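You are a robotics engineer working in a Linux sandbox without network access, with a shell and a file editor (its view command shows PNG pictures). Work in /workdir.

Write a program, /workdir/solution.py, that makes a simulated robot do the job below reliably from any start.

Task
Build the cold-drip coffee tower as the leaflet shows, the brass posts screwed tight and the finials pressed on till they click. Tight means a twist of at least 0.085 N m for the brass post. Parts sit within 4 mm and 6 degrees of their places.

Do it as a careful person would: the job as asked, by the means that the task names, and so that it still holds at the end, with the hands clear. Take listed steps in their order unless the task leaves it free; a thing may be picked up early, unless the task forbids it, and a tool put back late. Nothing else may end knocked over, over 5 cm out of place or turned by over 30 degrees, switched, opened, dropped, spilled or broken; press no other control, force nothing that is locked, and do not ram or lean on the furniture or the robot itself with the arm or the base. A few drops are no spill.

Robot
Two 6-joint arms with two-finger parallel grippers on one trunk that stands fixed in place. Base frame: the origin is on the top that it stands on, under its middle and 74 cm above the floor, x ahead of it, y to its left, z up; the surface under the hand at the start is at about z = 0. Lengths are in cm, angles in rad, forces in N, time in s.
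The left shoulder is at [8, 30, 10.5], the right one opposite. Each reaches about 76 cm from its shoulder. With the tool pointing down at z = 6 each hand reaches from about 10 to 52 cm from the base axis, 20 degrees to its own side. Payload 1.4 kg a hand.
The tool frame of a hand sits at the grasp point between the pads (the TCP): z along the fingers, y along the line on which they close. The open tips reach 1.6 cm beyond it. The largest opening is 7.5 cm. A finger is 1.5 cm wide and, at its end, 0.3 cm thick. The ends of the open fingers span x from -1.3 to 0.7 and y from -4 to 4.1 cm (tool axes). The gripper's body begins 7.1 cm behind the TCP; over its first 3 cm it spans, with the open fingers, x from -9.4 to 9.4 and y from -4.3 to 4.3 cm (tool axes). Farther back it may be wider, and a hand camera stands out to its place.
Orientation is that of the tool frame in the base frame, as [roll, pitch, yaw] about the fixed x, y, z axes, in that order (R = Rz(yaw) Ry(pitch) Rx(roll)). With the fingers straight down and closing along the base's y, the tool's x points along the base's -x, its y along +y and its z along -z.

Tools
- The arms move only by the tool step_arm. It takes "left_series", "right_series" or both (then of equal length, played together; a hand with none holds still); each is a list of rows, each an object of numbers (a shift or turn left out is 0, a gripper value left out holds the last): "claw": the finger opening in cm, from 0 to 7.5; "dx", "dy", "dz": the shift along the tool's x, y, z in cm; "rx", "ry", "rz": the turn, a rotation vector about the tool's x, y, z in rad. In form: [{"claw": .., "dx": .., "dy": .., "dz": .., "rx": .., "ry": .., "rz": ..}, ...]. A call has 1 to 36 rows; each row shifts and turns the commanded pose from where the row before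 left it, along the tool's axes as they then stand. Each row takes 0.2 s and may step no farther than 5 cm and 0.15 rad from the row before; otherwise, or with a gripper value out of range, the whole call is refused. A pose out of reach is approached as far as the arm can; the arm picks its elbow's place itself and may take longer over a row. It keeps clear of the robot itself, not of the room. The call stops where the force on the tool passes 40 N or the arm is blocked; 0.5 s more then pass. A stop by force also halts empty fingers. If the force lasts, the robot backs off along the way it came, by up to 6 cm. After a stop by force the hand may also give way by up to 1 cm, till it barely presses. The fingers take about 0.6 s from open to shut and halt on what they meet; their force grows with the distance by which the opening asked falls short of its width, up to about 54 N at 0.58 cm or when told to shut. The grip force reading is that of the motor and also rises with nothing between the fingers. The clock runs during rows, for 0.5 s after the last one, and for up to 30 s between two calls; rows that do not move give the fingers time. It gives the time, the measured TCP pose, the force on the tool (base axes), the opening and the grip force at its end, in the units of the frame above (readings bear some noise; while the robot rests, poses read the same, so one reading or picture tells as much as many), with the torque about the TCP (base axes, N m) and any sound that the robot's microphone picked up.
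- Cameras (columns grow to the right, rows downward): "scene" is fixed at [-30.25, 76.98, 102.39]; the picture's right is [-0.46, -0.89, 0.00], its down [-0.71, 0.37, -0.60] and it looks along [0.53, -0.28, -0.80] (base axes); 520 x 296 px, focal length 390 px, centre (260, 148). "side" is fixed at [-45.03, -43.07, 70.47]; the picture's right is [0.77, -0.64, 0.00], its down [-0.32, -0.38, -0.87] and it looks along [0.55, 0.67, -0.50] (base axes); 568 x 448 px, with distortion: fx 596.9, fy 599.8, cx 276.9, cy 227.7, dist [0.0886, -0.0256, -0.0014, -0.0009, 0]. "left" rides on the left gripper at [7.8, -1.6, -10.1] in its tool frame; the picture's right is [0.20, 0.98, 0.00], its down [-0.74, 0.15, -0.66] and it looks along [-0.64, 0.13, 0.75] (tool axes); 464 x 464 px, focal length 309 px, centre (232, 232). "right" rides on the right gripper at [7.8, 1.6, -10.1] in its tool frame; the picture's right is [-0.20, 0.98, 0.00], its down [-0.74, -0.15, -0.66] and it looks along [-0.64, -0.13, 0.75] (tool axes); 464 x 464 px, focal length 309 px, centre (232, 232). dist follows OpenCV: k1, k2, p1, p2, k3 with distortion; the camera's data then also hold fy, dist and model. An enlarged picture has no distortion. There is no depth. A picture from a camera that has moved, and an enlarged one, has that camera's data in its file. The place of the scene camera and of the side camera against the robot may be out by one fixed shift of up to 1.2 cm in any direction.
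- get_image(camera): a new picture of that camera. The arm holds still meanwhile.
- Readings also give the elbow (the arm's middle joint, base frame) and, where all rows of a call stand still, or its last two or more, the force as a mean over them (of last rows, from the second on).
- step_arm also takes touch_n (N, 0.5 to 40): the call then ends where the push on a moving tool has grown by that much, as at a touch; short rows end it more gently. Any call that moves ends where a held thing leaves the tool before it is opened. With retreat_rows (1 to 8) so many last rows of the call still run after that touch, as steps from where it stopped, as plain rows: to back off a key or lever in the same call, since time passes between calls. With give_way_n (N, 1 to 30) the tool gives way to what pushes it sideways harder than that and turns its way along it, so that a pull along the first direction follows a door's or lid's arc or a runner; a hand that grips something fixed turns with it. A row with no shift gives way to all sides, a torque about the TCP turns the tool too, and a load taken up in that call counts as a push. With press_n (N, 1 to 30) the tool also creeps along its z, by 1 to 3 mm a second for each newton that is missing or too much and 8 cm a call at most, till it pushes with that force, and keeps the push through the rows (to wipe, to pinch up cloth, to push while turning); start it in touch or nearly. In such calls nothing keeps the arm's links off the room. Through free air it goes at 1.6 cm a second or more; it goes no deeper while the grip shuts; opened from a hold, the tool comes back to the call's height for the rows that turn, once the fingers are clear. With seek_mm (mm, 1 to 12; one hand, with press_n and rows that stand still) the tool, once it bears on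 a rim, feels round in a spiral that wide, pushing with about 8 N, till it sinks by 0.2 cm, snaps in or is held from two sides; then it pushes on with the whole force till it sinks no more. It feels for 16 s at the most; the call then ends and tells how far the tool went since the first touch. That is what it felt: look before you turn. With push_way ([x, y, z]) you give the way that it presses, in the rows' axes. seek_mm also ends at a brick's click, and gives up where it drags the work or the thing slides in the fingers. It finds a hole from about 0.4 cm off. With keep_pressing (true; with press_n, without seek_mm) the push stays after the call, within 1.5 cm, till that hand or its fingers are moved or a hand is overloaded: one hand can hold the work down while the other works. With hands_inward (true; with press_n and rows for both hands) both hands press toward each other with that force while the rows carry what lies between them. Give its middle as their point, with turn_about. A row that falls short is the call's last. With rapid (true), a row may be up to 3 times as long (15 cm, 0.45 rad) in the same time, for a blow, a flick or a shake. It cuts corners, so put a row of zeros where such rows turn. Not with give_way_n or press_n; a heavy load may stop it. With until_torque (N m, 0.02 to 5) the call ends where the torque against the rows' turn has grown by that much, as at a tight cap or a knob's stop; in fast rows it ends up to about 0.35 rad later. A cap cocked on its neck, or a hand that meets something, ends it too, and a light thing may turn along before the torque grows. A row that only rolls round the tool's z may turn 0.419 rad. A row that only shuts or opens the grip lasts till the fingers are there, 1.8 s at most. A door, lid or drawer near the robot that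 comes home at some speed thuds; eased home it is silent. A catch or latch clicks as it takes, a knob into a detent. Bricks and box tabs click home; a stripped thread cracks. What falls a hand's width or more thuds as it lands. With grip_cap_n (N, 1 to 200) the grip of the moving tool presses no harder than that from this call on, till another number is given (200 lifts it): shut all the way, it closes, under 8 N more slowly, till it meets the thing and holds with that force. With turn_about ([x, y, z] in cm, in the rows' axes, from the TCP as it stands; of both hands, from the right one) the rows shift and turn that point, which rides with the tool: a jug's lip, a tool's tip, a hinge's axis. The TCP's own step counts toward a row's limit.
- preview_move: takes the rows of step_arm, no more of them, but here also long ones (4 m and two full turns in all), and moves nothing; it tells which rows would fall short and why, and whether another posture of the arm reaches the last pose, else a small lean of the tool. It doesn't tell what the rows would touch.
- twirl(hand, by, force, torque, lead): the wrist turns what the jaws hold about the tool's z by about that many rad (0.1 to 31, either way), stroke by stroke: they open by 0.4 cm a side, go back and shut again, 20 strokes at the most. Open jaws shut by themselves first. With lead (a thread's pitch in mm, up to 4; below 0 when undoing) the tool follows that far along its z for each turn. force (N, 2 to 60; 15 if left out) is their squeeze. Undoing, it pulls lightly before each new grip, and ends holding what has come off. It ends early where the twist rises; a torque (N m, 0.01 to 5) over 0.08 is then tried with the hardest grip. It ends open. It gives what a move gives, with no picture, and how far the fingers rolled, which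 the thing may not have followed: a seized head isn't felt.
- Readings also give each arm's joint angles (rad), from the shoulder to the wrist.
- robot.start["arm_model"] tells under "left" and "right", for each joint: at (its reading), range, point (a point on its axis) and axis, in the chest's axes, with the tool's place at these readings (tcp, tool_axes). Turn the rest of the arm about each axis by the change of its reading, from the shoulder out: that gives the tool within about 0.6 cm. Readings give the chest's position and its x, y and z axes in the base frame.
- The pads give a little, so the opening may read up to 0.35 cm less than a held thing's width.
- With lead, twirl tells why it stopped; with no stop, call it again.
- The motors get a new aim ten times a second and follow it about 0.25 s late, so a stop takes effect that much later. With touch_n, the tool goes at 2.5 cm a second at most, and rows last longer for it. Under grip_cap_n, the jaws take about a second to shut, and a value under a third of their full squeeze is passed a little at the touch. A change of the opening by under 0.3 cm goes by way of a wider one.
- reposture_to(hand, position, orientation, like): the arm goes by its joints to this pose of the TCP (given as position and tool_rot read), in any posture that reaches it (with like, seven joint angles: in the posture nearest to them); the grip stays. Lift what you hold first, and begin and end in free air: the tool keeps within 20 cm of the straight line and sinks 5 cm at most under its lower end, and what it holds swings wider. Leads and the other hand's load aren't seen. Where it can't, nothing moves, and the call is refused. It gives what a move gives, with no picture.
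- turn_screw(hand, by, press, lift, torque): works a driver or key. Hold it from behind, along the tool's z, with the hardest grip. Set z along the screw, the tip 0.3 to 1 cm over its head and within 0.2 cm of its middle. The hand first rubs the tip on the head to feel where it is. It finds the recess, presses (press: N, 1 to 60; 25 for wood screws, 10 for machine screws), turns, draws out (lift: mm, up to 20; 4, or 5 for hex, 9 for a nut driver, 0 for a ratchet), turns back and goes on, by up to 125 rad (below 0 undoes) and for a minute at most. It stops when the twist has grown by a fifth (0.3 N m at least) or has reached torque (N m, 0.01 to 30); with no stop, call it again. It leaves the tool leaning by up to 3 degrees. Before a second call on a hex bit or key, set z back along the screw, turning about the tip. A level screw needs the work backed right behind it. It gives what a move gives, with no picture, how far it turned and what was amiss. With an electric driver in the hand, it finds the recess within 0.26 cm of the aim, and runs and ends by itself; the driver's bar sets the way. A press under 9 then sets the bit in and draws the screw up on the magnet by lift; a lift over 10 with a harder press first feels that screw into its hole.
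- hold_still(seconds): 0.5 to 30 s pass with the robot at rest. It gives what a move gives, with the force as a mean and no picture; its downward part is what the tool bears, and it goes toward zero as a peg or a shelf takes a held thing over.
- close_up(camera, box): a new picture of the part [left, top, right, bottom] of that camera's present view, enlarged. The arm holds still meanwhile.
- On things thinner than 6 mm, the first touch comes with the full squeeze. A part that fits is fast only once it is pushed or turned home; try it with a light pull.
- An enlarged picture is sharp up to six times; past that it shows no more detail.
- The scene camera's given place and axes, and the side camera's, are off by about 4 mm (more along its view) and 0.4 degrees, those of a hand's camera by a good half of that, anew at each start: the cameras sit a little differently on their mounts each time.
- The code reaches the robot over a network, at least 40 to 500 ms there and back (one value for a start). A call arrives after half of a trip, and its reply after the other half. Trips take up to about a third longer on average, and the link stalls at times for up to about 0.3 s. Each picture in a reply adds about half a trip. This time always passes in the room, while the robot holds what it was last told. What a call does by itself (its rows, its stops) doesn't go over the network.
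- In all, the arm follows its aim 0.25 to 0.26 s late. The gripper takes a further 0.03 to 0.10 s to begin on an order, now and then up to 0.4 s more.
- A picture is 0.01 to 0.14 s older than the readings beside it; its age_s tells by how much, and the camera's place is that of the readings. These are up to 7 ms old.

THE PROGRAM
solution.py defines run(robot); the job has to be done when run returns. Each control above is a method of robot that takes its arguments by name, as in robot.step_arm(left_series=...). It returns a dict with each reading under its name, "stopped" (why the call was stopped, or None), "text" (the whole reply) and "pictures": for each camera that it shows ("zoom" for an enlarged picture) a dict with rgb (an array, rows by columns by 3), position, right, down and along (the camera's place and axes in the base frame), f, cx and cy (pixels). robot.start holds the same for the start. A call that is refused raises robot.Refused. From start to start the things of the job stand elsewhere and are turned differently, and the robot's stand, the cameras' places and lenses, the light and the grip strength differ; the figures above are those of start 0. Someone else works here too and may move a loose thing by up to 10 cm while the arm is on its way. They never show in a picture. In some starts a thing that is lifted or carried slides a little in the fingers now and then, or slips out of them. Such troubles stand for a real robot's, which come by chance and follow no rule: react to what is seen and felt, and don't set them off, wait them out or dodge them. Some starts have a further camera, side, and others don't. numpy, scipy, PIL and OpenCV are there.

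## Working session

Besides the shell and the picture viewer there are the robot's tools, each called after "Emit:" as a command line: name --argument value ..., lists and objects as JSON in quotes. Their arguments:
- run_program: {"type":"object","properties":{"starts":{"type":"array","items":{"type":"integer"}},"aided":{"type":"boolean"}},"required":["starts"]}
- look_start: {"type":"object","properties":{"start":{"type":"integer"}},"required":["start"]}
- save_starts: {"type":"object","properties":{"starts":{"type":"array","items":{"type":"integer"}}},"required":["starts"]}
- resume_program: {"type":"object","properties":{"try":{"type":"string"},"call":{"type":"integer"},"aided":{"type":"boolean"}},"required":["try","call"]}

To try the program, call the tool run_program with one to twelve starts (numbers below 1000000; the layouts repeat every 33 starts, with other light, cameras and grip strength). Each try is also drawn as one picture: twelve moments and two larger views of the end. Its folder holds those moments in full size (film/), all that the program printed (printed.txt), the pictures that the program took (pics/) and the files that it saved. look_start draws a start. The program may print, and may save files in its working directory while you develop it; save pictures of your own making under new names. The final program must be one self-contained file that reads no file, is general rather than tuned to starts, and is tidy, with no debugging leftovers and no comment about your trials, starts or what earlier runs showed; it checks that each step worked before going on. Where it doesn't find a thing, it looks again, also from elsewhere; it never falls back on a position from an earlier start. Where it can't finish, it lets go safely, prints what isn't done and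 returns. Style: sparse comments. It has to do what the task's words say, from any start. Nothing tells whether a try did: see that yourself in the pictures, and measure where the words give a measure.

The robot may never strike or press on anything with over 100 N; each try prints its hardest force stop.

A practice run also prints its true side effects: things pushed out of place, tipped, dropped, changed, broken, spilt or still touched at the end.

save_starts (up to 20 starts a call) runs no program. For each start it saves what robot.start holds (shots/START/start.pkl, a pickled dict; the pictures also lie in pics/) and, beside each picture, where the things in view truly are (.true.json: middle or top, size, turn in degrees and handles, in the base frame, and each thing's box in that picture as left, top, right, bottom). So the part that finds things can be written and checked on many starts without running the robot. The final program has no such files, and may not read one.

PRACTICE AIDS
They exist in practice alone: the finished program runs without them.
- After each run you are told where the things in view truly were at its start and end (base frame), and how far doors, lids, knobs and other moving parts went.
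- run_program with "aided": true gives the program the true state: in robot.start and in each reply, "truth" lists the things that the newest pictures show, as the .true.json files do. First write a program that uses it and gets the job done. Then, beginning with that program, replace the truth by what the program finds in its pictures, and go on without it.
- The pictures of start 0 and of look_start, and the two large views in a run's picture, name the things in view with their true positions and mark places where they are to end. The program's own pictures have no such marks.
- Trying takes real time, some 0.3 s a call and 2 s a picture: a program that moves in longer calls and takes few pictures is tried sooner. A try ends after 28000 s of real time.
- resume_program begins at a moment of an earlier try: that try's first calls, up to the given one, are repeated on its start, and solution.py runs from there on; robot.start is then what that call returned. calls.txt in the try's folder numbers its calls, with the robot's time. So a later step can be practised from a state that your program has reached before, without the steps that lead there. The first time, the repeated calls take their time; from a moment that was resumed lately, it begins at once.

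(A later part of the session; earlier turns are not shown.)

```bash
cd /workdir; cat src/d_see.py src/b_est.py
```

```text
# ---------------------------------------------------------------- finding things

# log(red / green), log(blue / green) and log(green), each against the table's: the mean and the spread
GLASS, STEEL = ((-0.11, 0.01, -0.28), (0.05, 0.07, 0.35)), ((0.01, -0.08, -0.25), (0.06, 0.16, 0.55))
BRASS, WALNUT = ((0.36, -1.4, -0.55), (0.18, 0.45, 0.45)), ((0.43, -0.48, -0.6), (0.13, 0.16, 0.45))
COLOURS = {
    'base': WALNUT, 'deck': WALNUT, 'brass': BRASS, 'valve': BRASS, 'finial': BRASS, 'filter': STEEL, 'spreader': STEEL,
    'beaker': GLASS, 'narrow': GLASS, 'wide': GLASS, 'lid': ((0.24, -0.44, -0.07), (0.08, 0.14, 0.3)),
    'black': ((0.05, -0.05, -1.8), (0.25, 0.25, 0.5)), 'collar': ((0.03, -0.05, -1.1), (0.1, 0.18, 0.55)),
}
STANDS_AT = {'deck': 1.4, **{kind: place[2] for kind, place in RACK}}
STEP, CELL = 0.3, 16
CORNER = np.array([-10.0, -72.0])
CELLS = np.array(list(itertools.product(range(18), range(35))))
SPOTS = np.c_[CORNER + (CELLS + 0.5) * CELL * STEP, np.full(len(CELLS), 1.0)]
REACHED = (SPOTS[:, 0] > -5) & (np.min([norm(SPOTS[:, :2] - foot_of(side)[:2], axis=1) for side in SIDES], 0) < 68)


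def tint(rgb):
    logs = np.log(rgb + 6)
    return np.stack([logs[..., 0] - logs[..., 1], logs[..., 2] - logs[..., 1], logs[..., 1]], -1)


def unhidden(X, eye, blocks, margin):
    clear = np.ones(len(X), bool)
    for block, M in blocks:
        A = inverse(M)
        clear[clear] = ~block.hides(apply(A, X[clear]), apply(A, eye), margin)
    return clear


def inner_points(kind):
    _, _, z0, z1, r, _, bore, _ = max(SHAPES[kind], key=lambda s: s[4] * (s[3] - s[2] + s[4] + s[6]))
    if kind == 'valve':
        return np.outer([2, 3.5, 5, 6.5, 7.9, 8.6], UP)
    if z1 - z0 > r:
        return np.c_[circle(0.3 * r, 8), np.linspace(z0, z1, 10)[1:-1]]
    return np.c_[circle((r + max(bore, 0.3 * r)) / 2, 8), np.full(8, z1)]


def standing(z):
    return [at(UP * z)]


def lying(kind):
    """The poses in which a part may lie with its middle over the origin."""
    M = frame(ry(LYING[kind]), (-np.sin(LYING[kind]) * HEIGHT[kind] / 2, 0, lift_of(kind, LYING[kind])))
    return [frame(rz(yaw)) @ M for yaw in np.arange(0, 360, 4 if HEIGHT[kind] > 8 else 10) * DEG]


def peaks(scores, poses, count):
    """The best scores that stand out from their neighbours, each with its pose."""
    best = scores.max(0)
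    index = np.argwhere((best > 0.25) & (best == cv2.dilate(best, np.ones((9, 9)))))
    index = index[np.argsort(-best[tuple(index.T)])[:count]]
    return [(best[i, j], at((*(CORNER + (i * STEP, j * STEP)), 0)) @ poses[np.argmax(scores[:, i, j])]) for i, j in index]


class Scan:
    """How well a part, at each point of the table, fits one picture."""

    def __init__(self, picture, blocks, table):
        self.picture, self.C = picture, picture.camera.pose()
        eye = self.C[:3, 3]
        pixels = np.stack(np.meshgrid(*[np.arange(0, n, 6) + 3.0 for n in picture.size]), -1)
        clear = unhidden(picture.on_plane(pixels.reshape(-1, 2), 1.0), eye, blocks, 0.2).reshape(pixels.shape[:2])
        self.clear = np.kron(clear, np.ones((6, 6), bool))[:picture.size[1], :picture.size[0]] & picture.known
        self.clear[[0, -1]] = self.clear[:, [0, -1]] = False
        uv, depth = picture.project(SPOTS, self.C)
        reach = 4 * picture.focal[0] / np.maximum(depth, 5)
        near = (np.abs(uv - picture.size / 2) < picture.size / 2 + reach[:, None]).all(1)
        self.shown, self.tints = near & (depth > 5) & (depth < 0.3 * picture.focal[0]), tint(picture.smooth) - table

    def likeness(self, kind, x, y):
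        mean, sigma = np.float32(COLOURS[kind])
        return np.exp(-0.3 * (((self.tints[y, x] - mean) / sigma) ** 2).sum(-1))

    def pixels(self, places, offsets):
        K = np.c_[np.diag(self.picture.focal), self.picture.centre]
        K = np.vstack([K, UP]) @ self.C[:3, :3].T
        h = np.float32(K @ (places - self.C[:3, 3]).T)[:, :, None] + np.float32(K @ offsets.T)[:, None]
        depth = np.maximum(h[2], 1)
        return [np.clip(h[k] / depth, 0, self.picture.size[k] - 1).astype(int) for k in (0, 1)]

    def colour(self, kind, places, offsets):
        x, y = self.pixels(places, offsets)
        seen = self.clear[y, x]
        return (self.likeness(kind, x, y) * seen).sum(1) / np.maximum(seen.sum(1), 0.6 * seen.shape[1])

    def scores(self, kind, poses, cells=REACHED):
        scores = np.zeros((len(poses), *(CELLS.max(0) + 1) * CELL), np.float32)
        grid, inner = np.array(list(itertools.product(range(CELL), repeat=2))), [apply(M, inner_points(kind)) for M in poses]
        for cell in CELLS[cells & self.shown]:
            index = cell * CELL + grid
            places = np.c_[CORNER + index * STEP, np.zeros(len(index))]
            if len(poses) > 1 and self.colour(kind, places, apply(poses[0], [UP * HEIGHT[kind] / 2])).max() < 0.15:
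                continue
            for layer, M, offsets in zip(scores, poses, inner):
                colour = self.colour(kind, places, offsets)
                likely = colour > 0.2
                if likely.any():
                    layer[tuple(index[likely].T)] = self.edges(kind, places[likely], M) * np.sqrt(colour[likely])
        return scores

    def edges(self, kind, places, M):
        middle = places.mean(0)
        eye = apply(inverse(M), self.C[:3, 3] - middle)
        X, way = outline(kind, eye, norm(eye), 0.12 * max(RADIUS[kind], 2) + 0.1)
        shown = ~hidden_by(kind, X, eye) & (norm(X[:, :2], axis=1) > 6 if RADIUS[kind] > 6 else True)
        X, way = apply(M, X[shown]), way[shown] @ M[:3, :3].T
        along = self.picture.project(middle + X + 0.01 * way, self.C)[0] - self.picture.project(middle + X, self.C)[0]
        scale = 2 ** int(np.clip(np.log2(STEP * self.picture.focal[0] / norm(eye) / 1.6), 0, 2))
        maps = self.picture.edge_maps(scale)
        x, y = self.pixels(places, X)
        seen = self.clear[y, x]
        strength = maps[direction_bin(along[:, ::-1] * [-1, 1]), np.minimum(y // scale, maps.shape[1] - 1),
                        np.minimum(x // scale, maps.shape[2] - 1)]
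        return (strength * seen).sum(1) / np.maximum(seen.sum(1), 0.75 * len(X))

    def rack_poses(self, members):
        """The best fitting pose of the rack with these (kind, place) on it."""
        scores = {kind: self.scores(kind, standing(STANDS_AT[kind])) for kind in {kind for kind, _ in members}}
        maps = {kind: cv2.dilate(layers[0], np.ones((2, 2))) for kind, layers in scores.items()}
        poses = np.array([peak @ at((0, 0, 0), yaw) @ at((-place[0], -place[1], 0)) for kind, place in members
                          for _, peak in peaks(scores[kind], standing(0), 4) for yaw in np.arange(0, 360, 2) * DEG])
        if not len(poses):
            return []
        total = 0
        for kind, place in members:
            index = np.round(((poses @ np.r_[place, 1])[:, :2] - CORNER) / STEP).astype(int)
            total = total + maps[kind][tuple(np.clip(index, 0, np.array(maps[kind].shape) - 1).T)]
        return [poses[np.argmax(total)]] if total.max() > 0.25 * len(members) else []


# ---------------------------------------------------------------- the estimate

class Filter:
    """The mean and covariance of everything that is not known exactly."""

    def __init__(self):
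        self.x, self.P = np.zeros(0), np.zeros((0, 0))

    def grow(self, sigma):
        block = slice(len(self.x), len(self.x) + len(sigma))
        self.x, self.P = np.r_[self.x, np.zeros(len(sigma))], block_diag(self.P, np.diag(np.square(sigma)))
        return block

    def measure(self, G, residual, sigma):
        gain = self.P @ G.T @ np.linalg.inv(G @ self.P @ G.T + np.diag(np.square(sigma)))
        self.x, self.P = self.x + gain @ residual, self.P - gain @ G @ self.P

    def fade(self, block, keep, sigma):
        """Keeps that share of what is known of a block and adds fresh uncertainty."""
        self.x[block] *= keep
        self.P[block] *= np.reshape(keep, (-1, 1))
        self.P[:, block] *= keep
        self.P[block, block] += np.diag(np.square(sigma))


def spread(xy, z, tilt, yaw):
    return np.array([xy, xy, z, tilt * DEG, tilt * DEG, yaw * DEG])


class Node:
    """A rigid thing, with an uncertain pose in its parent's frame."""

    def __init__(self, est, kind, local, sigma, parent=None):
        self.est, self.kind, self.local, self.parent = est, kind, local, parent
        self.block = est.grow(sigma)

    def relative(self):
        x = self.est.x[self.block]
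        return self.local @ frame(rot(x[3:]), x[:3])

    def pose(self):
        return self.parent.pose() @ self.relative() if self.parent else self.relative()

    def position(self):
        return self.pose()[:3, 3]

    def jacobian(self):
        J = self.parent.jacobian() if self.parent else np.zeros((6, len(self.est.x)))
        J[:, self.block] += adjoint(self.pose())
        return J

    def loosen(self, sigma, about=None):
        """Lets it have moved, about its own frame or one given in its parent's."""
        A = np.eye(6) if about is None else adjoint(inverse(self.relative()) @ about)
        self.est.P[self.block, self.block] += A @ np.diag(np.square(sigma)) @ A.T

    def reset(self, parent, local, sigma):
        """Starts afresh from a pose, with an uncertainty along the parent's axes."""
        self.parent, self.local = parent, local
        self.est.fade(self.block, 0.0, np.zeros(6))
        self.loosen(sigma, at(local[:3, 3]))

    def attach(self, parent):
        """Changes the parent and keeps the pose, with all that is known of it."""
        M, J = self.pose(), self.jacobian()
        F = np.eye(len(self.est.x))
        F[self.block] = adjoint(inverse(M)) @ (J - parent.jacobian() if parent else J)
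        self.est.P = F @ self.est.P @ F.T
        self.est.x[self.block] = 0
        self.parent, self.local = parent, inverse(parent.pose()) @ M if parent else M

    def motion_against(self, other, M):
        """How the state moves this node against the other, as a small motion of the frame M."""
        return adjoint(inverse(M)) @ (self.jacobian() - other.jacobian() if other else self.jacobian())


# ---------------------------------------------------------------- pictures

class Picture:
    def __init__(self, camera, data):
        self.camera, self.rgb = camera, np.asarray(data['rgb'], np.float32)
        self.focal = np.array([data['f'], data.get('fy', data['f'])])
        self.centre, self.size = np.array([data['cx'], data['cy']]), np.array(self.rgb.shape[1::-1])
        self.smooth = cv2.GaussianBlur(self.rgb, (0, 0), 0.7)
        self.known = data.get('known', np.ones(self.rgb.shape[:2], bool))
        self.levels = {}

    def project(self, X, C=None):
        """Pixels and depths of points."""
        c = apply(inverse(self.camera.pose() if C is None else C), X)
        return c[..., :2] / np.maximum(c[..., 2:], 0.1) * self.focal + self.centre, c[..., 2]

    def on_plane(self, uv, z):
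        C = self.camera.pose()
        rays = np.c_[(uv - self.centre) / self.focal, np.ones(len(uv))] @ C[:3, :3].T
        return C[:3, 3] + rays * ((z - C[2, 3]) / np.minimum(rays[:, 2], -1e-3))[:, None]

    def inside(self, uv, border=3):
        x, y = np.clip(uv, 0, self.size - 1).astype(int).T
        return ((uv > border) & (uv < self.size - border)).all(-1) & self.known[y, x]

    def steps(self, uv, normal, reach):
        """The offsets and strengths of the clearest edges across each point of an outline."""
        s = np.arange(-reach - 1, reach + 1.01, 0.5)
        along, profile = normal[:, ::-1] * [1, -1], 0
        for k in (-1.2, 0, 1.2):
            at_ = ((uv + k * along - 0.5)[:, None] + s[:, None] * normal[:, None]).astype(np.float32)
            profile = profile + cv2.remap(self.smooth, at_, None, cv2.INTER_LINEAR, borderMode=cv2.BORDER_REPLICATE) / 3
        g = norm(profile[:, 2:] - profile[:, :-2], axis=2)
        a, b, c = g[:, :-2], g[:, 1:-1], g[:, 2:]
        strength = np.where((b >= a) & (b > c), b * b / (b * b + (2 + 0.025 * profile[:, 2:-2].mean(2)) ** 2), 0)
        offset = s[2:-2] + 0.25 * (a - c) / np.minimum(a - 2 * b + c, -1e-6)
        light = profile.mean(2) + 5
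        offset += 0.4 * (light[:, 4:] - light[:, :-4]) / (light[:, 4:] + light[:, :-4])  # blur lets the brighter side grow
        rank = strength * (1 + 0.05 * np.log1p(b))
        best = np.argsort(-rank, axis=1)[:, :4]
        return np.take_along_axis(offset, best, 1), np.take_along_axis(strength, best, 1)

    def edge_maps(self, scale):
        """Edge strength by direction (eight of them), in a copy of the picture shrunk by scale."""
        if scale not in self.levels:
            small = cv2.resize(self.rgb, None, fx=1 / scale, fy=1 / scale, interpolation=cv2.INTER_AREA)
            small = cv2.GaussianBlur(small, (0, 0), 0.9)
            gx, gy = cv2.Sobel(small, -1, 1, 0) / 8, cv2.Sobel(small, -1, 0, 1) / 8
            xx, xy, yy = (gx * gx).sum(2), (gx * gy).sum(2), (gy * gy).sum(2)
            floor = xx + yy + (2 + 0.025 * small.mean(2)) ** 2
            self.levels[scale] = np.array([np.maximum((xx - yy) * np.float32(np.cos(a)) + 2 * xy * np.float32(np.sin(a)), 0) / floor
                                           for a in np.arange(8) * np.pi / 4])
        return self.levels[scale]


def direction_bin(normal):
    return np.round(np.arctan2(normal[..., 1], normal[..., 0]) * 8 / np.pi).astype(int) % 8


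class Outline:
    """The edges of one part that one picture should show."""

    def __init__(self, picture, part, others, blocks, gap=3.5):
        self.picture, self.part = picture, part
        C, self.M = picture.camera.pose(), part.pose()
        eye = C[:3, 3]
        own_eye = apply(inverse(self.M), eye)
        local, way = outline(part.kind, own_eye, picture.focal[0], gap)
        X = apply(self.M, local)
        uv, depth = picture.project(X, C)
        shown = ~hidden_by(part.kind, local, own_eye)
        self.whole = shown.sum()
        keep = np.flatnonzero(shown & picture.inside(uv) & (depth > 2))
        for other, M in others:
            clear = other.kind in GLASSES and isinstance(part.parent, Arm)  # what is held shows through a glass
            if other is not part and not clear and len(keep) and self.may_hide(other, M, eye):
                A = inverse(M)
                keep = keep[~hidden_by(other.kind, apply(A, X[keep]), apply(A, eye))]
        for block, M in blocks:
            if len(keep):
                A = inverse(M)
                keep = keep[~block.hides(apply(A, X[keep]), apply(A, eye), 0.12)]
        X, self.uv, depth = X[keep], uv[keep], depth[keep]
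        along = unit(picture.project(X + 0.01 * way[keep] @ self.M[:3, :3].T, C)[0] - self.uv)
        self.normal = along[:, ::-1] * [-1, 1]
        across = self.normal * picture.focal
        pull = np.c_[across, -((self.uv - picture.centre) * self.normal).sum(1)] / depth[:, None] @ C[:3, :3].T
        self.middle = X.mean(0) if len(X) else self.M[:3, 3]
        self.rows = np.c_[pull, np.cross(X - self.middle, pull)]
        self.G = part.motion_against(picture.camera, at(self.middle))
        self.ray, self.quality, self.shares = self.middle - eye, 0.0, np.ones(len(X))
        if part.kind == 'collar':  # black on black hardly shows
            self.shares[~on_silhouette(part.kind, local[keep], way[keep], own_eye)] = 0.15

    def may_hide(self, other, M, eye):
        mine, theirs = apply(self.M, UP * HEIGHT[self.part.kind] / 2) - eye, apply(M, UP * HEIGHT[other.kind] / 2) - eye
        sizes = [np.hypot(RADIUS[kind], HEIGHT[kind] / 2) for kind in (self.part.kind, other.kind)]
        return norm(unit(mine) - unit(theirs)) < 1.3 * (sizes[0] / norm(mine) + sizes[1] / norm(theirs))

    def model_error(self):
        pixel = norm(self.ray) / self.picture.focal[0]
        size = np.hypot(RADIUS[self.part.kind], HEIGHT[self.part.kind] / 2)
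        sideways = np.hypot(0.01, 0.15 * pixel)
        shift = sideways ** 2 * np.eye(3) + np.outer(self.ray, self.ray) * (sideways / size) ** 2
        return block_diag(shift, np.eye(3) * (sideways / size) ** 2)

    def pixel_jacobian(self):
        C = self.picture.camera.pose()
        c = self.ray @ C[:3, :3]
        return np.c_[np.eye(2), -c[:2] / c[2]] * self.picture.focal[:, None] / c[2] @ C[:3, :3].T @ self.G[:3]

    def best_shift(self, covariance):
        """Where the whole outline fits best, within three sigma of where it is expected."""
        reach = min(3 * np.sqrt(np.linalg.eigvalsh(covariance)[1]) + 2, 200)
        size = self.uv.std(0).min()
        scale = 2 ** int(np.clip(np.log2(max(min(reach / 8, size / 4), 1)), 0, 3))
        n = int(reach / scale) + 1
        maps = np.pad(self.picture.edge_maps(scale), ((0, 0), (n + 1, n + 1), (n + 1, n + 1)))
        score = sum(maps[k, y + 1:y + 2 * n + 2, x + 1:x + 2 * n + 2]
                    for (x, y), k in zip((self.uv / scale).astype(int), direction_bin(self.normal))) / len(self.uv)
        shifts = np.stack(np.meshgrid(*[np.arange(-n, n + 1.0) * scale] * 2), -1)
        distance = (shifts @ np.linalg.inv(covariance + np.eye(2) * scale ** 2) * shifts).sum(-1)
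        best = np.unravel_index(np.argmax(score - 0.01 * distance), score.shape)
        return shifts[best], score[best], scale


def fit_outlines(est, make, prior, reaches):
    """Moves the state till the outlines lie on edges. Returns them, with the covariance that follows."""
    x0, P0 = prior
    for reach in reaches:
        lines = make()
        if not lines:
            return [], P0
        G = np.vstack([line.G for line in lines])
        S = G @ P0 @ G.T + block_diag(*[line.model_error() for line in lines])
        mean, d = G @ (x0 - est.x), np.zeros(len(G))
        steps = [line.picture.steps(line.uv, line.normal, reach) for line in lines]
        for width in np.geomspace(reach / 2, 0.8, 7):
            H, b = [], []
            for line, (offset, strength), move in zip(lines, steps, d.reshape(-1, 6)):
                miss = offset - (line.rows @ move)[:, None]
                weight = strength * np.exp(-0.5 * (miss / width) ** 2)
                line.quality = np.average(weight.max(1), weights=line.shares)
                weight = weight / (weight.sum(1, keepdims=True) + 0.25) / (0.9 * width) ** 2
                H.append(line.rows.T * weight.sum(1) @ line.rows)
                b.append(line.rows.T @ (weight * miss).sum(1))
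            H = block_diag(*H)
            K = np.linalg.inv(np.eye(len(G)) + H @ S)
            pull = K @ (np.concatenate(b) + H @ (d - mean))
            d = mean + S @ pull
        est.x = x0 + P0 @ G.T @ pull
    P = P0 - P0 @ G.T @ K @ H @ G @ P0
    return lines, (P + P.T) / 2


def track(est, pairs, parts, blocks, least=0.42, search=True):
    """Corrects the estimate by (picture, part) pairs. Returns the outlines; those under least were not used."""
    def outlines(chosen):
        others = [(part, part.pose()) for part in parts]
        lines = [Outline(picture, part, others, blocks) for picture, part in chosen]
        return [line for line in lines if len(line.uv) >= 8]

    prior = est.x.copy(), est.P.copy()
    for line in sorted(outlines(pairs if search else []), key=lambda line: -len(line.uv)):
        for line in outlines([(line.picture, line.part)]):
            G = line.pixel_jacobian()
            covariance = G @ est.P @ G.T
            if np.trace(covariance) > 1.5 ** 2:
                shift, score, scale = line.best_shift(covariance)
                if score > least:
                    est.measure(G, shift, [scale, scale])
    lines, P = fit_outlines(est, lambda: outlines(pairs), prior, (7 if search else 4, 3))
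    good = [line for line in lines if line.quality >= least]
    if len(good) < len(lines):
        again, P = fit_outlines(est, lambda: outlines([(line.picture, line.part) for line in good]), prior, (3,))
        lines = again + [line for line in lines if line not in good]
        if not again:
            est.x = prior[0]
    est.P = P
    return lines
```

```bash
cd /workdir; cat src/a_geom.py src/c_arm.py
```

```text
"""Builds the cold-drip coffee tower.

Every part is a known solid of revolution. One Kalman filter holds the poses of the parts, the cameras and the
errors of both arms, and is corrected by matching the parts' outlines to edges in the pictures. Each part is
looked at, gripped, lined up by sight over its seat, set down by feel and checked. Lengths are in cm.
"""
import contextlib
import copy
import functools
import itertools

import cv2
import numpy as np
from numpy.linalg import norm
from scipy.linalg import block_diag
from scipy.optimize import linear_sum_assignment
from scipy.spatial import ConvexHull, KDTree
from scipy.spatial.transform import Rotation

DEG = np.pi / 180
UP = np.array([0.0, 0.0, 1.0])


# ---------------------------------------------------------------- rigid motions

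def rot(vector):
    return cv2.Rodrigues(np.array(vector, float))[0]


def rotvec(R):
    return Rotation.from_matrix(R).as_rotvec()


def rx(a):
    c, s = np.cos(a), np.sin(a)
    return np.array([[1, 0, 0], [0, c, -s], [0, s, c]])


def ry(a):
    c, s = np.cos(a), np.sin(a)
    return np.array([[c, 0, s], [0, 1, 0], [-s, 0, c]])


def rz(a):
    c, s = np.cos(a), np.sin(a)
    return np.array([[c, -s, 0], [s, c, 0], [0, 0, 1]])


def frame(R=np.eye(3), p=(0, 0, 0)):
    M = np.eye(4)
    M[:3, :3], M[:3, 3] = R, p
    return M


def at(p, yaw=0.0):
    return frame(rz(yaw), p)


def inverse(M):
    return frame(M[:3, :3].T, -M[:3, :3].T @ M[:3, 3])


def apply(M, X):
    return np.asarray(X, float) @ M[:3, :3].T + M[:3, 3]


def raised(M, height):
    return frame(M[:3, :3], M[:3, 3] + UP * height)


def about(point, vector):
    R = rot(vector)
    return frame(R, point - R @ point)


def between(A, B, u):
    return frame(A[:3, :3] @ rot(u * rotvec(A[:3, :3].T @ B[:3, :3])), A[:3, 3] + u * (B[:3, 3] - A[:3, 3]))


def skew(p):
    return np.array([[0, -p[2], p[1]], [p[2], 0, -p[0]], [-p[1], p[0], 0]])


def adjoint(M):
    """Carries a small motion (shift, turn) from the frame M to the frame that M is given in."""
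    A = np.zeros((6, 6))
    A[:3, :3] = A[3:, 3:] = M[:3, :3]
    A[:3, 3:] = skew(M[:3, 3]) @ M[:3, :3]
    return A


def wrap(angle, period=2 * np.pi):
    return (angle + period / 2) % period - period / 2


def yaw_of(M):
    return np.arctan2(M[1, 0], M[0, 0])


def tilt_of(M):
    return np.arccos(np.clip(M[2, 2], -1, 1))


def lies(M):
    return tilt_of(M) > 60 * DEG


def unit(v):
    return v / (norm(v, axis=-1, keepdims=True) + 1e-12)


def circle(radius, count):
    a = np.arange(count) * 2 * np.pi / count
    return radius * np.c_[np.cos(a), np.sin(a)]


# ---------------------------------------------------------------- the arms

SIDES = {'left': 1, 'right': -1}
WRIST_TO_TOOL = np.array([[0, 0, 1.0], [0, 1, 0], [-1, 0, 0]])
TCP_OFFSET = np.array([4.4, 0, 16.63])
UPPER_ARM, FOREARM, WRIST = 26.4, np.array([24.5, 0, 6.0]), 7.4
LIMITS = np.array([[-2.58, 2.58], [-1.535, 2.059], [-1.535, 1.483], [-1.535, 1.535], [-1.535, 1.535], [-2.059, 2.059]])
OPEN, PINCH = 7.5, (-0.1, 0, 0.8)


def foot_of(side):
    return np.array([6, 30.0 * SIDES[side], 10.5])


def links(side, q):
    """The frames of the six joints and of the tool."""
    turns = (rz(q[0]), ry(q[1]), ry(q[2]), ry(q[3]), rz(q[4]), rx(q[5]), WRIST_TO_TOOL)
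    shifts = (foot_of(side), (2, 0, 0), (0, 0, UPPER_ARM), FOREARM, (WRIST, 0, 0), (0, 0, 0), WRIST_TO_TOOL @ TCP_OFFSET)
    return list(itertools.accumulate(map(frame, turns, shifts), np.matmul))


def joint_twists(frames):
    axes = np.array([M[:3, k] for M, k in zip(frames, (2, 1, 1, 1, 2, 0))])
    return np.c_[np.cross([M[:3, 3] for M in frames[:6]], axes), axes].T


def joints_for(side, M):
    """The joint angles that put the tool at M, or None."""
    w = M[:3, 3] - M[:3, :3] @ TCP_OFFSET - foot_of(side)
    swing = np.arctan2(w[1], w[0])
    N = rz(-swing) @ M[:3, :3] @ WRIST_TO_TOOL.T
    pitch = np.arctan2(-N[2, 0], N[0, 0])
    u, v = np.hypot(w[0], w[1]) - 2 - WRIST * np.cos(pitch), w[2] + WRIST * np.sin(pitch)
    d = np.hypot(u, v)
    c = (UPPER_ARM ** 2 + d * d - FOREARM @ FOREARM) / (2 * UPPER_ARM * d)
    if abs(c) > 1:
        return None
    shoulder = np.arctan2(u, v) - np.arccos(c)
    fore = np.arctan2(UPPER_ARM * np.cos(shoulder) - v, u - UPPER_ARM * np.sin(shoulder)) + np.arctan2(FOREARM[2], FOREARM[0])
    return np.array([swing, shoulder, fore - shoulder, pitch - fore, np.arcsin(np.clip(N[1, 0], -1, 1)),
                     np.arctan2(-N[1, 2], N[1, 1])])


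def slack(q):
    return -1.0 if q is None else min((q - LIMITS[:, 0]).min(), (LIMITS[:, 1] - q).min())


def hand_pose(p, heading, lean):
    """The tool at p with its closing line level and its fingers leaning towards heading."""
    return frame(rz(heading) @ ry(np.pi / 2 - lean) @ WRIST_TO_TOOL, p)


def heading_of(M):
    return np.arctan2(-M[0, 1], M[1, 1])


def bearing(side, p):
    return np.arctan2(*(np.asarray(p)[:2] - foot_of(side)[:2])[::-1])


class Block:
    """A convex piece of the robot or the room."""

    def __init__(self, corners):
        self.corners = np.array(corners, float)
        hull = ConvexHull(self.corners)
        self.corners, self.planes = self.corners[hull.vertices], np.unique(np.round(hull.equations, 5), axis=0)
        self.centre = (self.corners.min(0) + self.corners.max(0)) / 2
        self.radius = norm(self.corners - self.centre, axis=1).max()
        edges = np.vstack([np.linspace(*hull.points[face[[k, k - 1]]], 20) for face in hull.simplices for k in range(3)])
        self.samples = edges[np.unique(np.round(edges / 2.5), axis=0, return_index=True)[1]]

    def distance(self, X):
        return (X @ self.planes[:, :3].T + self.planes[:, 3]).max(1)

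    def hides(self, X, eye, margin):
        a = X @ self.planes[:, :3].T + self.planes[:, 3] - margin
        b = self.planes[:, :3] @ eye + self.planes[:, 3] - margin
        if b.max() < 1:
            return np.zeros(len(X), bool)
        with np.errstate(all='ignore'):
            t = a / (a - b)
        enter, leave = np.where(a > 0, t, 0).max(1), np.where(b > 0, t, 1).min(1)
        return (enter < leave) & ~((a > 0) & (b > 0)).any(1)


def box(x, y, z):
    return list(itertools.product(x, y, z))


def rod(a, b, radius):
    a, b = np.array(a, float), np.array(b, float)
    across = np.linalg.svd((b - a)[None])[2][1:]
    return [p + r for p in (a, b) for r in circle(radius * 1.05, 8) @ across]


def finger(sign):
    tip, waist, root = box((-0.6, 0.7), (0, 0.3), [1.6]), box((-3.2, 0.7), (0, 0.8), [-1.1]), box((-8.6, 0.7), (0.1, 2.7), [-6.3])
    return [Block(np.array(piece) * [1, sign, 1]) for piece in (tip + waist, waist + root)]


FINGERS = {1: finger(1), -1: finger(-1)}
PALM = [Block(box((-9.4, 1.0), (-4.8, 4.8), (-9.0, -6.3))), Block(rod((-4.4, 0, -9), (-4.4, 0, -20), 3.4))]
HAND_CAMERA = {side: [Block(box((7.3, 10.2), (-1.6 * s - 1.4, -1.6 * s + 1.4), (-12.7, -9.7))),
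                      Block(rod((0, 0, -9), (8.7, -1.6 * s, -11.6), 0.9))] for side, s in SIDES.items()}
LINK_BLOCKS = [Block(rod((0, 0, -10.4), (1, 0, 3.6), 4.8)), Block(box((-3.6, 3.6), (-4.2, 4.2), (0, 30))),
               Block(box((-3.5, 8), (-4.2, 4.2), (-3.6, 8.5)) + box([27.5], (-3.6, 3.6), (2.8, 9.4))),
               Block(box((-2, 11), (-4.2, 4.2), (-3.4, 3.6)) + box((3.5, 11), (-3.2, 3.2), [10]))]


def arm_blocks(side, frames, width):
    """The pieces of an arm, each with its frame."""
    tool = frames[6]
    pieces = [(block, tool @ at((0, sign * width / 2, 0))) for sign in (1, -1) for block in FINGERS[sign]]
    return pieces + [(block, tool) for block in PALM + HAND_CAMERA[side]] + list(zip(LINK_BLOCKS, frames))


MAST = [Block(rod((0, 0, 0), (0, 0, 9), 5.4)), Block(rod((1, 0, 8), (-16, 0, 55), 2.6)), Block(box((-19, -6), (-6, 6), (54, 68)))]


# ---------------------------------------------------------------- the parts

def solid(z0, z1, r0, r1=None, bore=0.0, edges='bts', xy=(0, 0)):
    """A frustum. Its edges that show: b bottom, t top, s sides, i top of the bore, j bottom of the bore."""
    return (*xy, z0, z1, r0, r0 if r1 is None else r1, bore, edges)


def post(shoulder, top):
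    return [solid(0.02, shoulder, 0.84), solid(shoulder, top - 0.43, 0.396, edges='s'), solid(top - 0.43, top, 0.4, 0.23, edges='ts')]


def cap(radius, bore):
    return [solid(0, 0.7, radius - 0.515, radius - 0.33, bore=bore, edges='bs'), solid(0.7, 1.68, radius, bore=bore, edges='btsi')]


def footed_glass(radius, foot, height):
    return [solid(0.06, 0.3, 1.772, 1.9, edges='b'), solid(0.3, foot, 1.9, edges='s'),
            solid(foot, height, radius, bore=radius - 0.25, edges='btsi')]


BOLTS = circle(5.5, 3)
RACK = [(kind, (x, y, 0.8)) for kind, y in (('brass', -2.8), ('black', 2.8)) for x in (-8.75, -3.25, 2.25)] + [('valve', (8.75, 0, 1.1))]
SHAPES = {
    'base': [solid(0, 1.21, 8.58, edges='b'), solid(1.21, 2.39, 8.58, bore=2.92, edges='btsi')]
    + [solid(2.4, 3.55, 0.29, edges='s', xy=xy) for xy in BOLTS],
    'deck': [solid(0, 1.0, 6.995, bore=2.01, edges='btsij')] + [solid(1.0, 1.0, 0.48, edges='t', xy=xy) for xy in BOLTS],
    'brass': post(9.2, 11.8),
    'black': post(8.8, 11.0),
    'valve': [solid(0, 1.7, 0.3, edges='s'), solid(1.7, 2.13, 0.888, edges='bt'), solid(2.15, 7.5, 0.26, edges='s'),
              solid(7.5, 9.0, 0.49, edges='bs'), solid(9.0, 9.4, 0.49, 0.3, edges='ts')],
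    'finial': [solid(0, 1.55, 0.893, edges='bs'), solid(1.55, 2.2, 0.9, 0.51, edges='ts')],
    'beaker': [solid(0.17, 7.4, 2.797, bore=2.55, edges='btsi')],
    'narrow': footed_glass(2.39, 1.7, 6.6),
    'wide': footed_glass(2.894, 1.76, 7.2),
    'collar': cap(2.78, 1.2),
    'spreader': cap(2.385, 0.3),
    'lid': cap(2.88, 0.735),
    'filter': [solid(0.09, 0.36, 1.98, edges='bt'), solid(0.36, 2.6, 0.296, edges='s'), solid(2.6, 3.7, 0.538)],
    'rack': [solid(0, 0.8, 3.4, xy=(x, y)) for x in (-8.75, -3.25, 2.25, 8.75) for y in (-2.8, 2.8)] + [solid(0.8, 2.8, 1.2, xy=(8.75, 0))],
}
GLASSES = ('beaker', 'narrow', 'wide')
HEIGHT = {kind: max(s[3] for s in shape) for kind, shape in SHAPES.items()}
RADIUS = {kind: max(s[4] for s in shape) for kind, shape in SHAPES.items()}
LYING = {'valve': 93.4 * DEG, 'filter': 113.2 * DEG, **dict.fromkeys(('brass', 'black', 'finial', *GLASSES), 90 * DEG)}


def lift_of(kind, tilt):
    """The height of a part's origin when it is tilted and touches the table."""
    return max(r * np.sin(tilt) - z * np.cos(tilt) for s in SHAPES[kind] for z, r in zip(s[2:4], s[4:6]))


def outline(kind, eye, focal, gap):
    """Points on the edges that a part shows to the eye (in its own frame), and the edges' directions there."""
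    points, ways = [], []
    for x, y, z0, z1, r0, r1, bore, edges in SHAPES[kind]:
        d = eye - [x, y, (z0 + z1) / 2]
        per_cm, level = focal / norm(d) / gap, np.hypot(d[0], d[1])
        for edge in edges:
            if edge == 's':
                cosine = ((r0 + r1) / 2 + (r1 - r0) / (z1 - z0) * d[2]) / level
                if abs(cosine) > 0.95:
                    continue
                count = int(np.clip((z1 - z0) * per_cm * level / norm(d), 1, 40))
                u = (np.arange(count)[:, None] + 0.5) / count * 0.9 + 0.05
                for a in np.arctan2(d[1], d[0]) + np.array([-1, 1]) * np.arccos(cosine):
                    low = np.array([x + r0 * np.cos(a), y + r0 * np.sin(a), z0])
                    way = np.array([x + r1 * np.cos(a), y + r1 * np.sin(a), z1]) - low
                    points.append(low + u * way)
                    ways.append(np.tile(unit(way), (count, 1)))
            else:
                r, z = {'b': (r0, z0), 't': (r1, z1), 'i': (bore, z1), 'j': (bore, z0)}[edge]
                ring = circle(1, int(np.clip(6.3 * r * per_cm, 6, 140)))
                points.append(np.c_[[x, y] + r * ring, np.full(len(ring), z)])
                ways.append(np.c_[-ring[:, 1], ring[:, 0], np.zeros(len(ring))])
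    return np.vstack(points), np.vstack(ways)


def hidden_by(kind, X, eye, margin=0.03):
    """Which points the part hides from the eye (all in its own frame)."""
    hidden, D = np.zeros(len(X), bool), eye - X
    for x, y, z0, z1, r0, r1, bore, _ in SHAPES[kind]:
        if z1 == z0:
            continue
        P, r = X[:, :2] - [x, y], min(r0, r1) - margin
        with np.errstate(all='ignore'):
            ta, tb = (z0 + margin - X[:, 2]) / D[:, 2], (z1 - margin - X[:, 2]) / D[:, 2]
            a, b = (D[:, :2] ** 2).sum(1), (P * D[:, :2]).sum(1)
            root = np.sqrt(b * b - a * ((P * P).sum(1) - r * r))
            enter = np.maximum(np.maximum(np.minimum(ta, tb), (-b - root) / a), 0)
            leave = np.minimum(np.minimum(np.maximum(ta, tb), (-b + root) / a), 1)
            through = enter < leave
            if bore:
                ends = [norm(P + D[:, :2] * t[:, None], axis=1) for t in (enter, leave)]
                through &= np.maximum(*ends) > bore + margin
        hidden |= through
    return hidden


def on_silhouette(kind, X, way, eye):
    aside = 0.15 * unit(np.cross(way, X - eye))
    return ~(hidden_by(kind, 2 * (X + aside) - eye, eye) & hidden_by(kind, 2 * (X - aside) - eye, eye))


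# ---------------------------------------------------------------- the robot

FRICTION = np.array([1.5, 2.2, 2.7, 8.8, 8.0, 8.7]) * 1e-3
STIFFNESS = np.array([300, 300, 450, 15, 17, 9]) * 100.0
BACKLASH = np.array([2.5e-3, 0, 0, 0, 0, 0])
SLOP = spread(0.045, 0.045, 0.13, 0.13)
# joint offsets, shift and tilt of the foot, and the bend of four joints under the hand's weight
ARM_MEAN = np.r_[np.zeros(10), -0.014, 2.4e-4, 0, 3e-4, 3e-4]
ARM_SIGMA = np.r_[0.012, 0.012, 0.02, 0.055, 0.035, 0.035, 2, 2, 2, 0.003, 0.005, 1e-4, 1e-4, 3e-4, 4e-4]


def levers(frames):
    return np.r_[-UP, np.cross(apply(frames[6], (-4.4, 0, -9)), -UP)] @ joint_twists(frames)


def pushing(q, frames, point, force):
    """The angles to ask for so that the soft joints, standing at q, push that point straight down with that force."""
    return q - force * np.r_[UP, np.cross(point, UP)] @ joint_twists(frames) / STIFFNESS


class Arm:
    """An arm: its readings, its command and the errors that lie between the readings and its true pose."""

    def __init__(self, est, side, reply):
        self.est, self.side, self.foot = est, side, foot_of(side)
        self.block, self.slop = est.grow(ARM_SIGMA), est.grow(SLOP)
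        self.q, self.play, self.load = joints_for(side, hand_pose((40, 29.7 * SIDES[side], 13), 0, 0)), 0.0, None
        self.refused = []  # postures at which the robot would not go on, for fear of meeting itself
        home = links(side, self.q)[6]
        est.measure((adjoint(at(-home[:3, 3])) @ self.jacobian())[:3], home[:3, 3] - self.position(), [0.2] * 3)
        self.read(reply)
        self.lose_command()

    def read(self, reply):
        side, s = self.side, SIDES[self.side]
        self.reading = frame(Rotation.from_euler('xyz', reply[side + '_tool_rot']).as_matrix(), reply[side + '_position'])
        a = reply[side + '_joint angles']
        q = np.array([-s * a[0], a[1], a[3] - np.pi / 2, a[4], s * (a[5] - np.pi / 2), -s * a[6]])
        other = joints_for(side, self.reading)
        if other is not None and norm(other - q) < 0.02:
            q = (q + other) / 2
        moved = norm(q - self.q)
        if moved > 1e-3:
            keep = 0.65 * np.exp(-moved / 0.5)
            self.est.fade(self.slop, keep, SLOP * np.sqrt(1 - keep ** 2))
        self.play = np.clip(self.play + (q - self.q)[0] / BACKLASH[0], -1, 1)
        self.q, self.width = q, reply[side + '_width']
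        self.force, self.torque = np.array(reply[side + '_contact_force']), np.array(reply[side + '_wrist_torque'])

    def errors(self, frames):
        """The true frame of the foot, and how far the joints stand from their readings."""
        x = self.est.x[self.block] + ARM_MEAN
        return at(x[6:9]) @ about(self.foot, (x[9], x[10], 0)), x[:6] + np.r_[0, x[11:], 0] * levers(frames)

    def frames(self):
        stand, offsets = self.errors(links(self.side, self.q))
        return [stand @ M for M in links(self.side, self.q + offsets - BACKLASH * self.play)]

    def slop_frame(self):
        x = self.est.x[self.slop]
        return frame(rot(x[3:]), x[:3])

    def pose(self):
        return self.frames()[6] @ self.slop_frame()

    def position(self):
        return self.pose()[:3, 3]

    def jacobian(self):
        frames, J = self.frames(), np.zeros((6, len(self.est.x)))
        twists = joint_twists(frames)
        J[:, self.block] = np.c_[twists, adjoint(at(self.foot))[:, :5], (twists * levers(frames))[:, 1:5]]
        J[:, self.slop] = adjoint(frames[6])
        return J

    def aim(self, M):
        """The readings at which the tool truly lies at M, or None."""
        stand, offsets = self.errors(links(self.side, self.q))
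        q = joints_for(self.side, inverse(stand) @ M @ inverse(self.slop_frame()))
        return None if q is None else q - self.errors(links(self.side, q))[1]

    def rows(self, path):
        """The rows that lead through these joint angles, with each joint led by its friction and backlash."""
        rows, way, play, last = [], np.zeros(6), self.play, self.q - BACKLASH * self.play
        for q in path:
            way = np.clip(way + (q - last) / 2e-3, -1, 1)
            play = np.clip(play + 2 * (q - last)[0] / BACKLASH[0], -1, 1)
            M, last = links(self.side, q + FRICTION * way + BACKLASH * play)[6], q
            D = inverse(self.command) @ M
            pieces = int(max(norm(D[:3, 3]) / 4.9, norm(rotvec(D[:3, :3])) / 0.147)) + 1
            for A, B in itertools.pairwise(between(self.command, M, u) for u in np.linspace(0, 1, pieces + 1)):
                D = inverse(A) @ B
                rows.append(dict(zip(('dx', 'dy', 'dz', 'rx', 'ry', 'rz'), map(float, np.r_[D[:3, 3], rotvec(D[:3, :3])]))))
            self.command = frame(rot(rotvec(M[:3, :3])), M[:3, 3])
        self.expected = links(self.side, last + BACKLASH * play)[6]
        return rows

    def lose_command(self):
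        """After a stop the command lies near the reading."""
        self.command, self.free_moves = self.reading, 0

    def learn_command(self):
        """A free move that ends off its aim tells where the command really lies."""
        self.free_moves = 1 if norm((self.reading - self.expected)[:3, 3]) > 1 else self.free_moves + 1
        self.command = between(self.command, self.reading @ inverse(self.expected) @ self.command, max(0.8 / self.free_moves, 0.2))

    def blocks(self):
        return arm_blocks(self.side, self.frames(), self.width)


def camera_pose(data):
    u, _, v = np.linalg.svd(np.array([data['right'], data['down'], data['along']]).T)
    return frame(u @ v, data['position'])


def stitched(tiles):
    """One picture from enlarged parts of the same view."""
    scale = [tiles[0]['f'] / tile['f'] for tile in tiles]
    corners = np.array([k * np.array([-t['cx'], -t['cy'], t['rgb'].shape[1] - t['cx'], t['rgb'].shape[0] - t['cy']])
                        for k, t in zip(scale, tiles)])
    low = corners[:, :2].min(0)
    size = tuple(int(n) for n in corners[:, 2:].max(0) - low)
    rgb, known = np.zeros((size[1], size[0], 3), np.uint8), np.zeros(size[::-1], bool)
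    for k, tile, corner in zip(scale, tiles, corners):
        A = np.c_[np.eye(2) * k, corner[:2] - low + (k - 1) / 2]
        covered = cv2.warpAffine(np.ones(tile['rgb'].shape[:2], np.uint8), A, size, flags=cv2.INTER_NEAREST) > 0
        rgb[covered] = cv2.warpAffine(np.ascontiguousarray(tile['rgb']), A, size, borderMode=cv2.BORDER_REPLICATE)[covered]
        known |= covered
    return dict(tiles[0], rgb=rgb, cx=-low[0], cy=-low[1], known=known)
```

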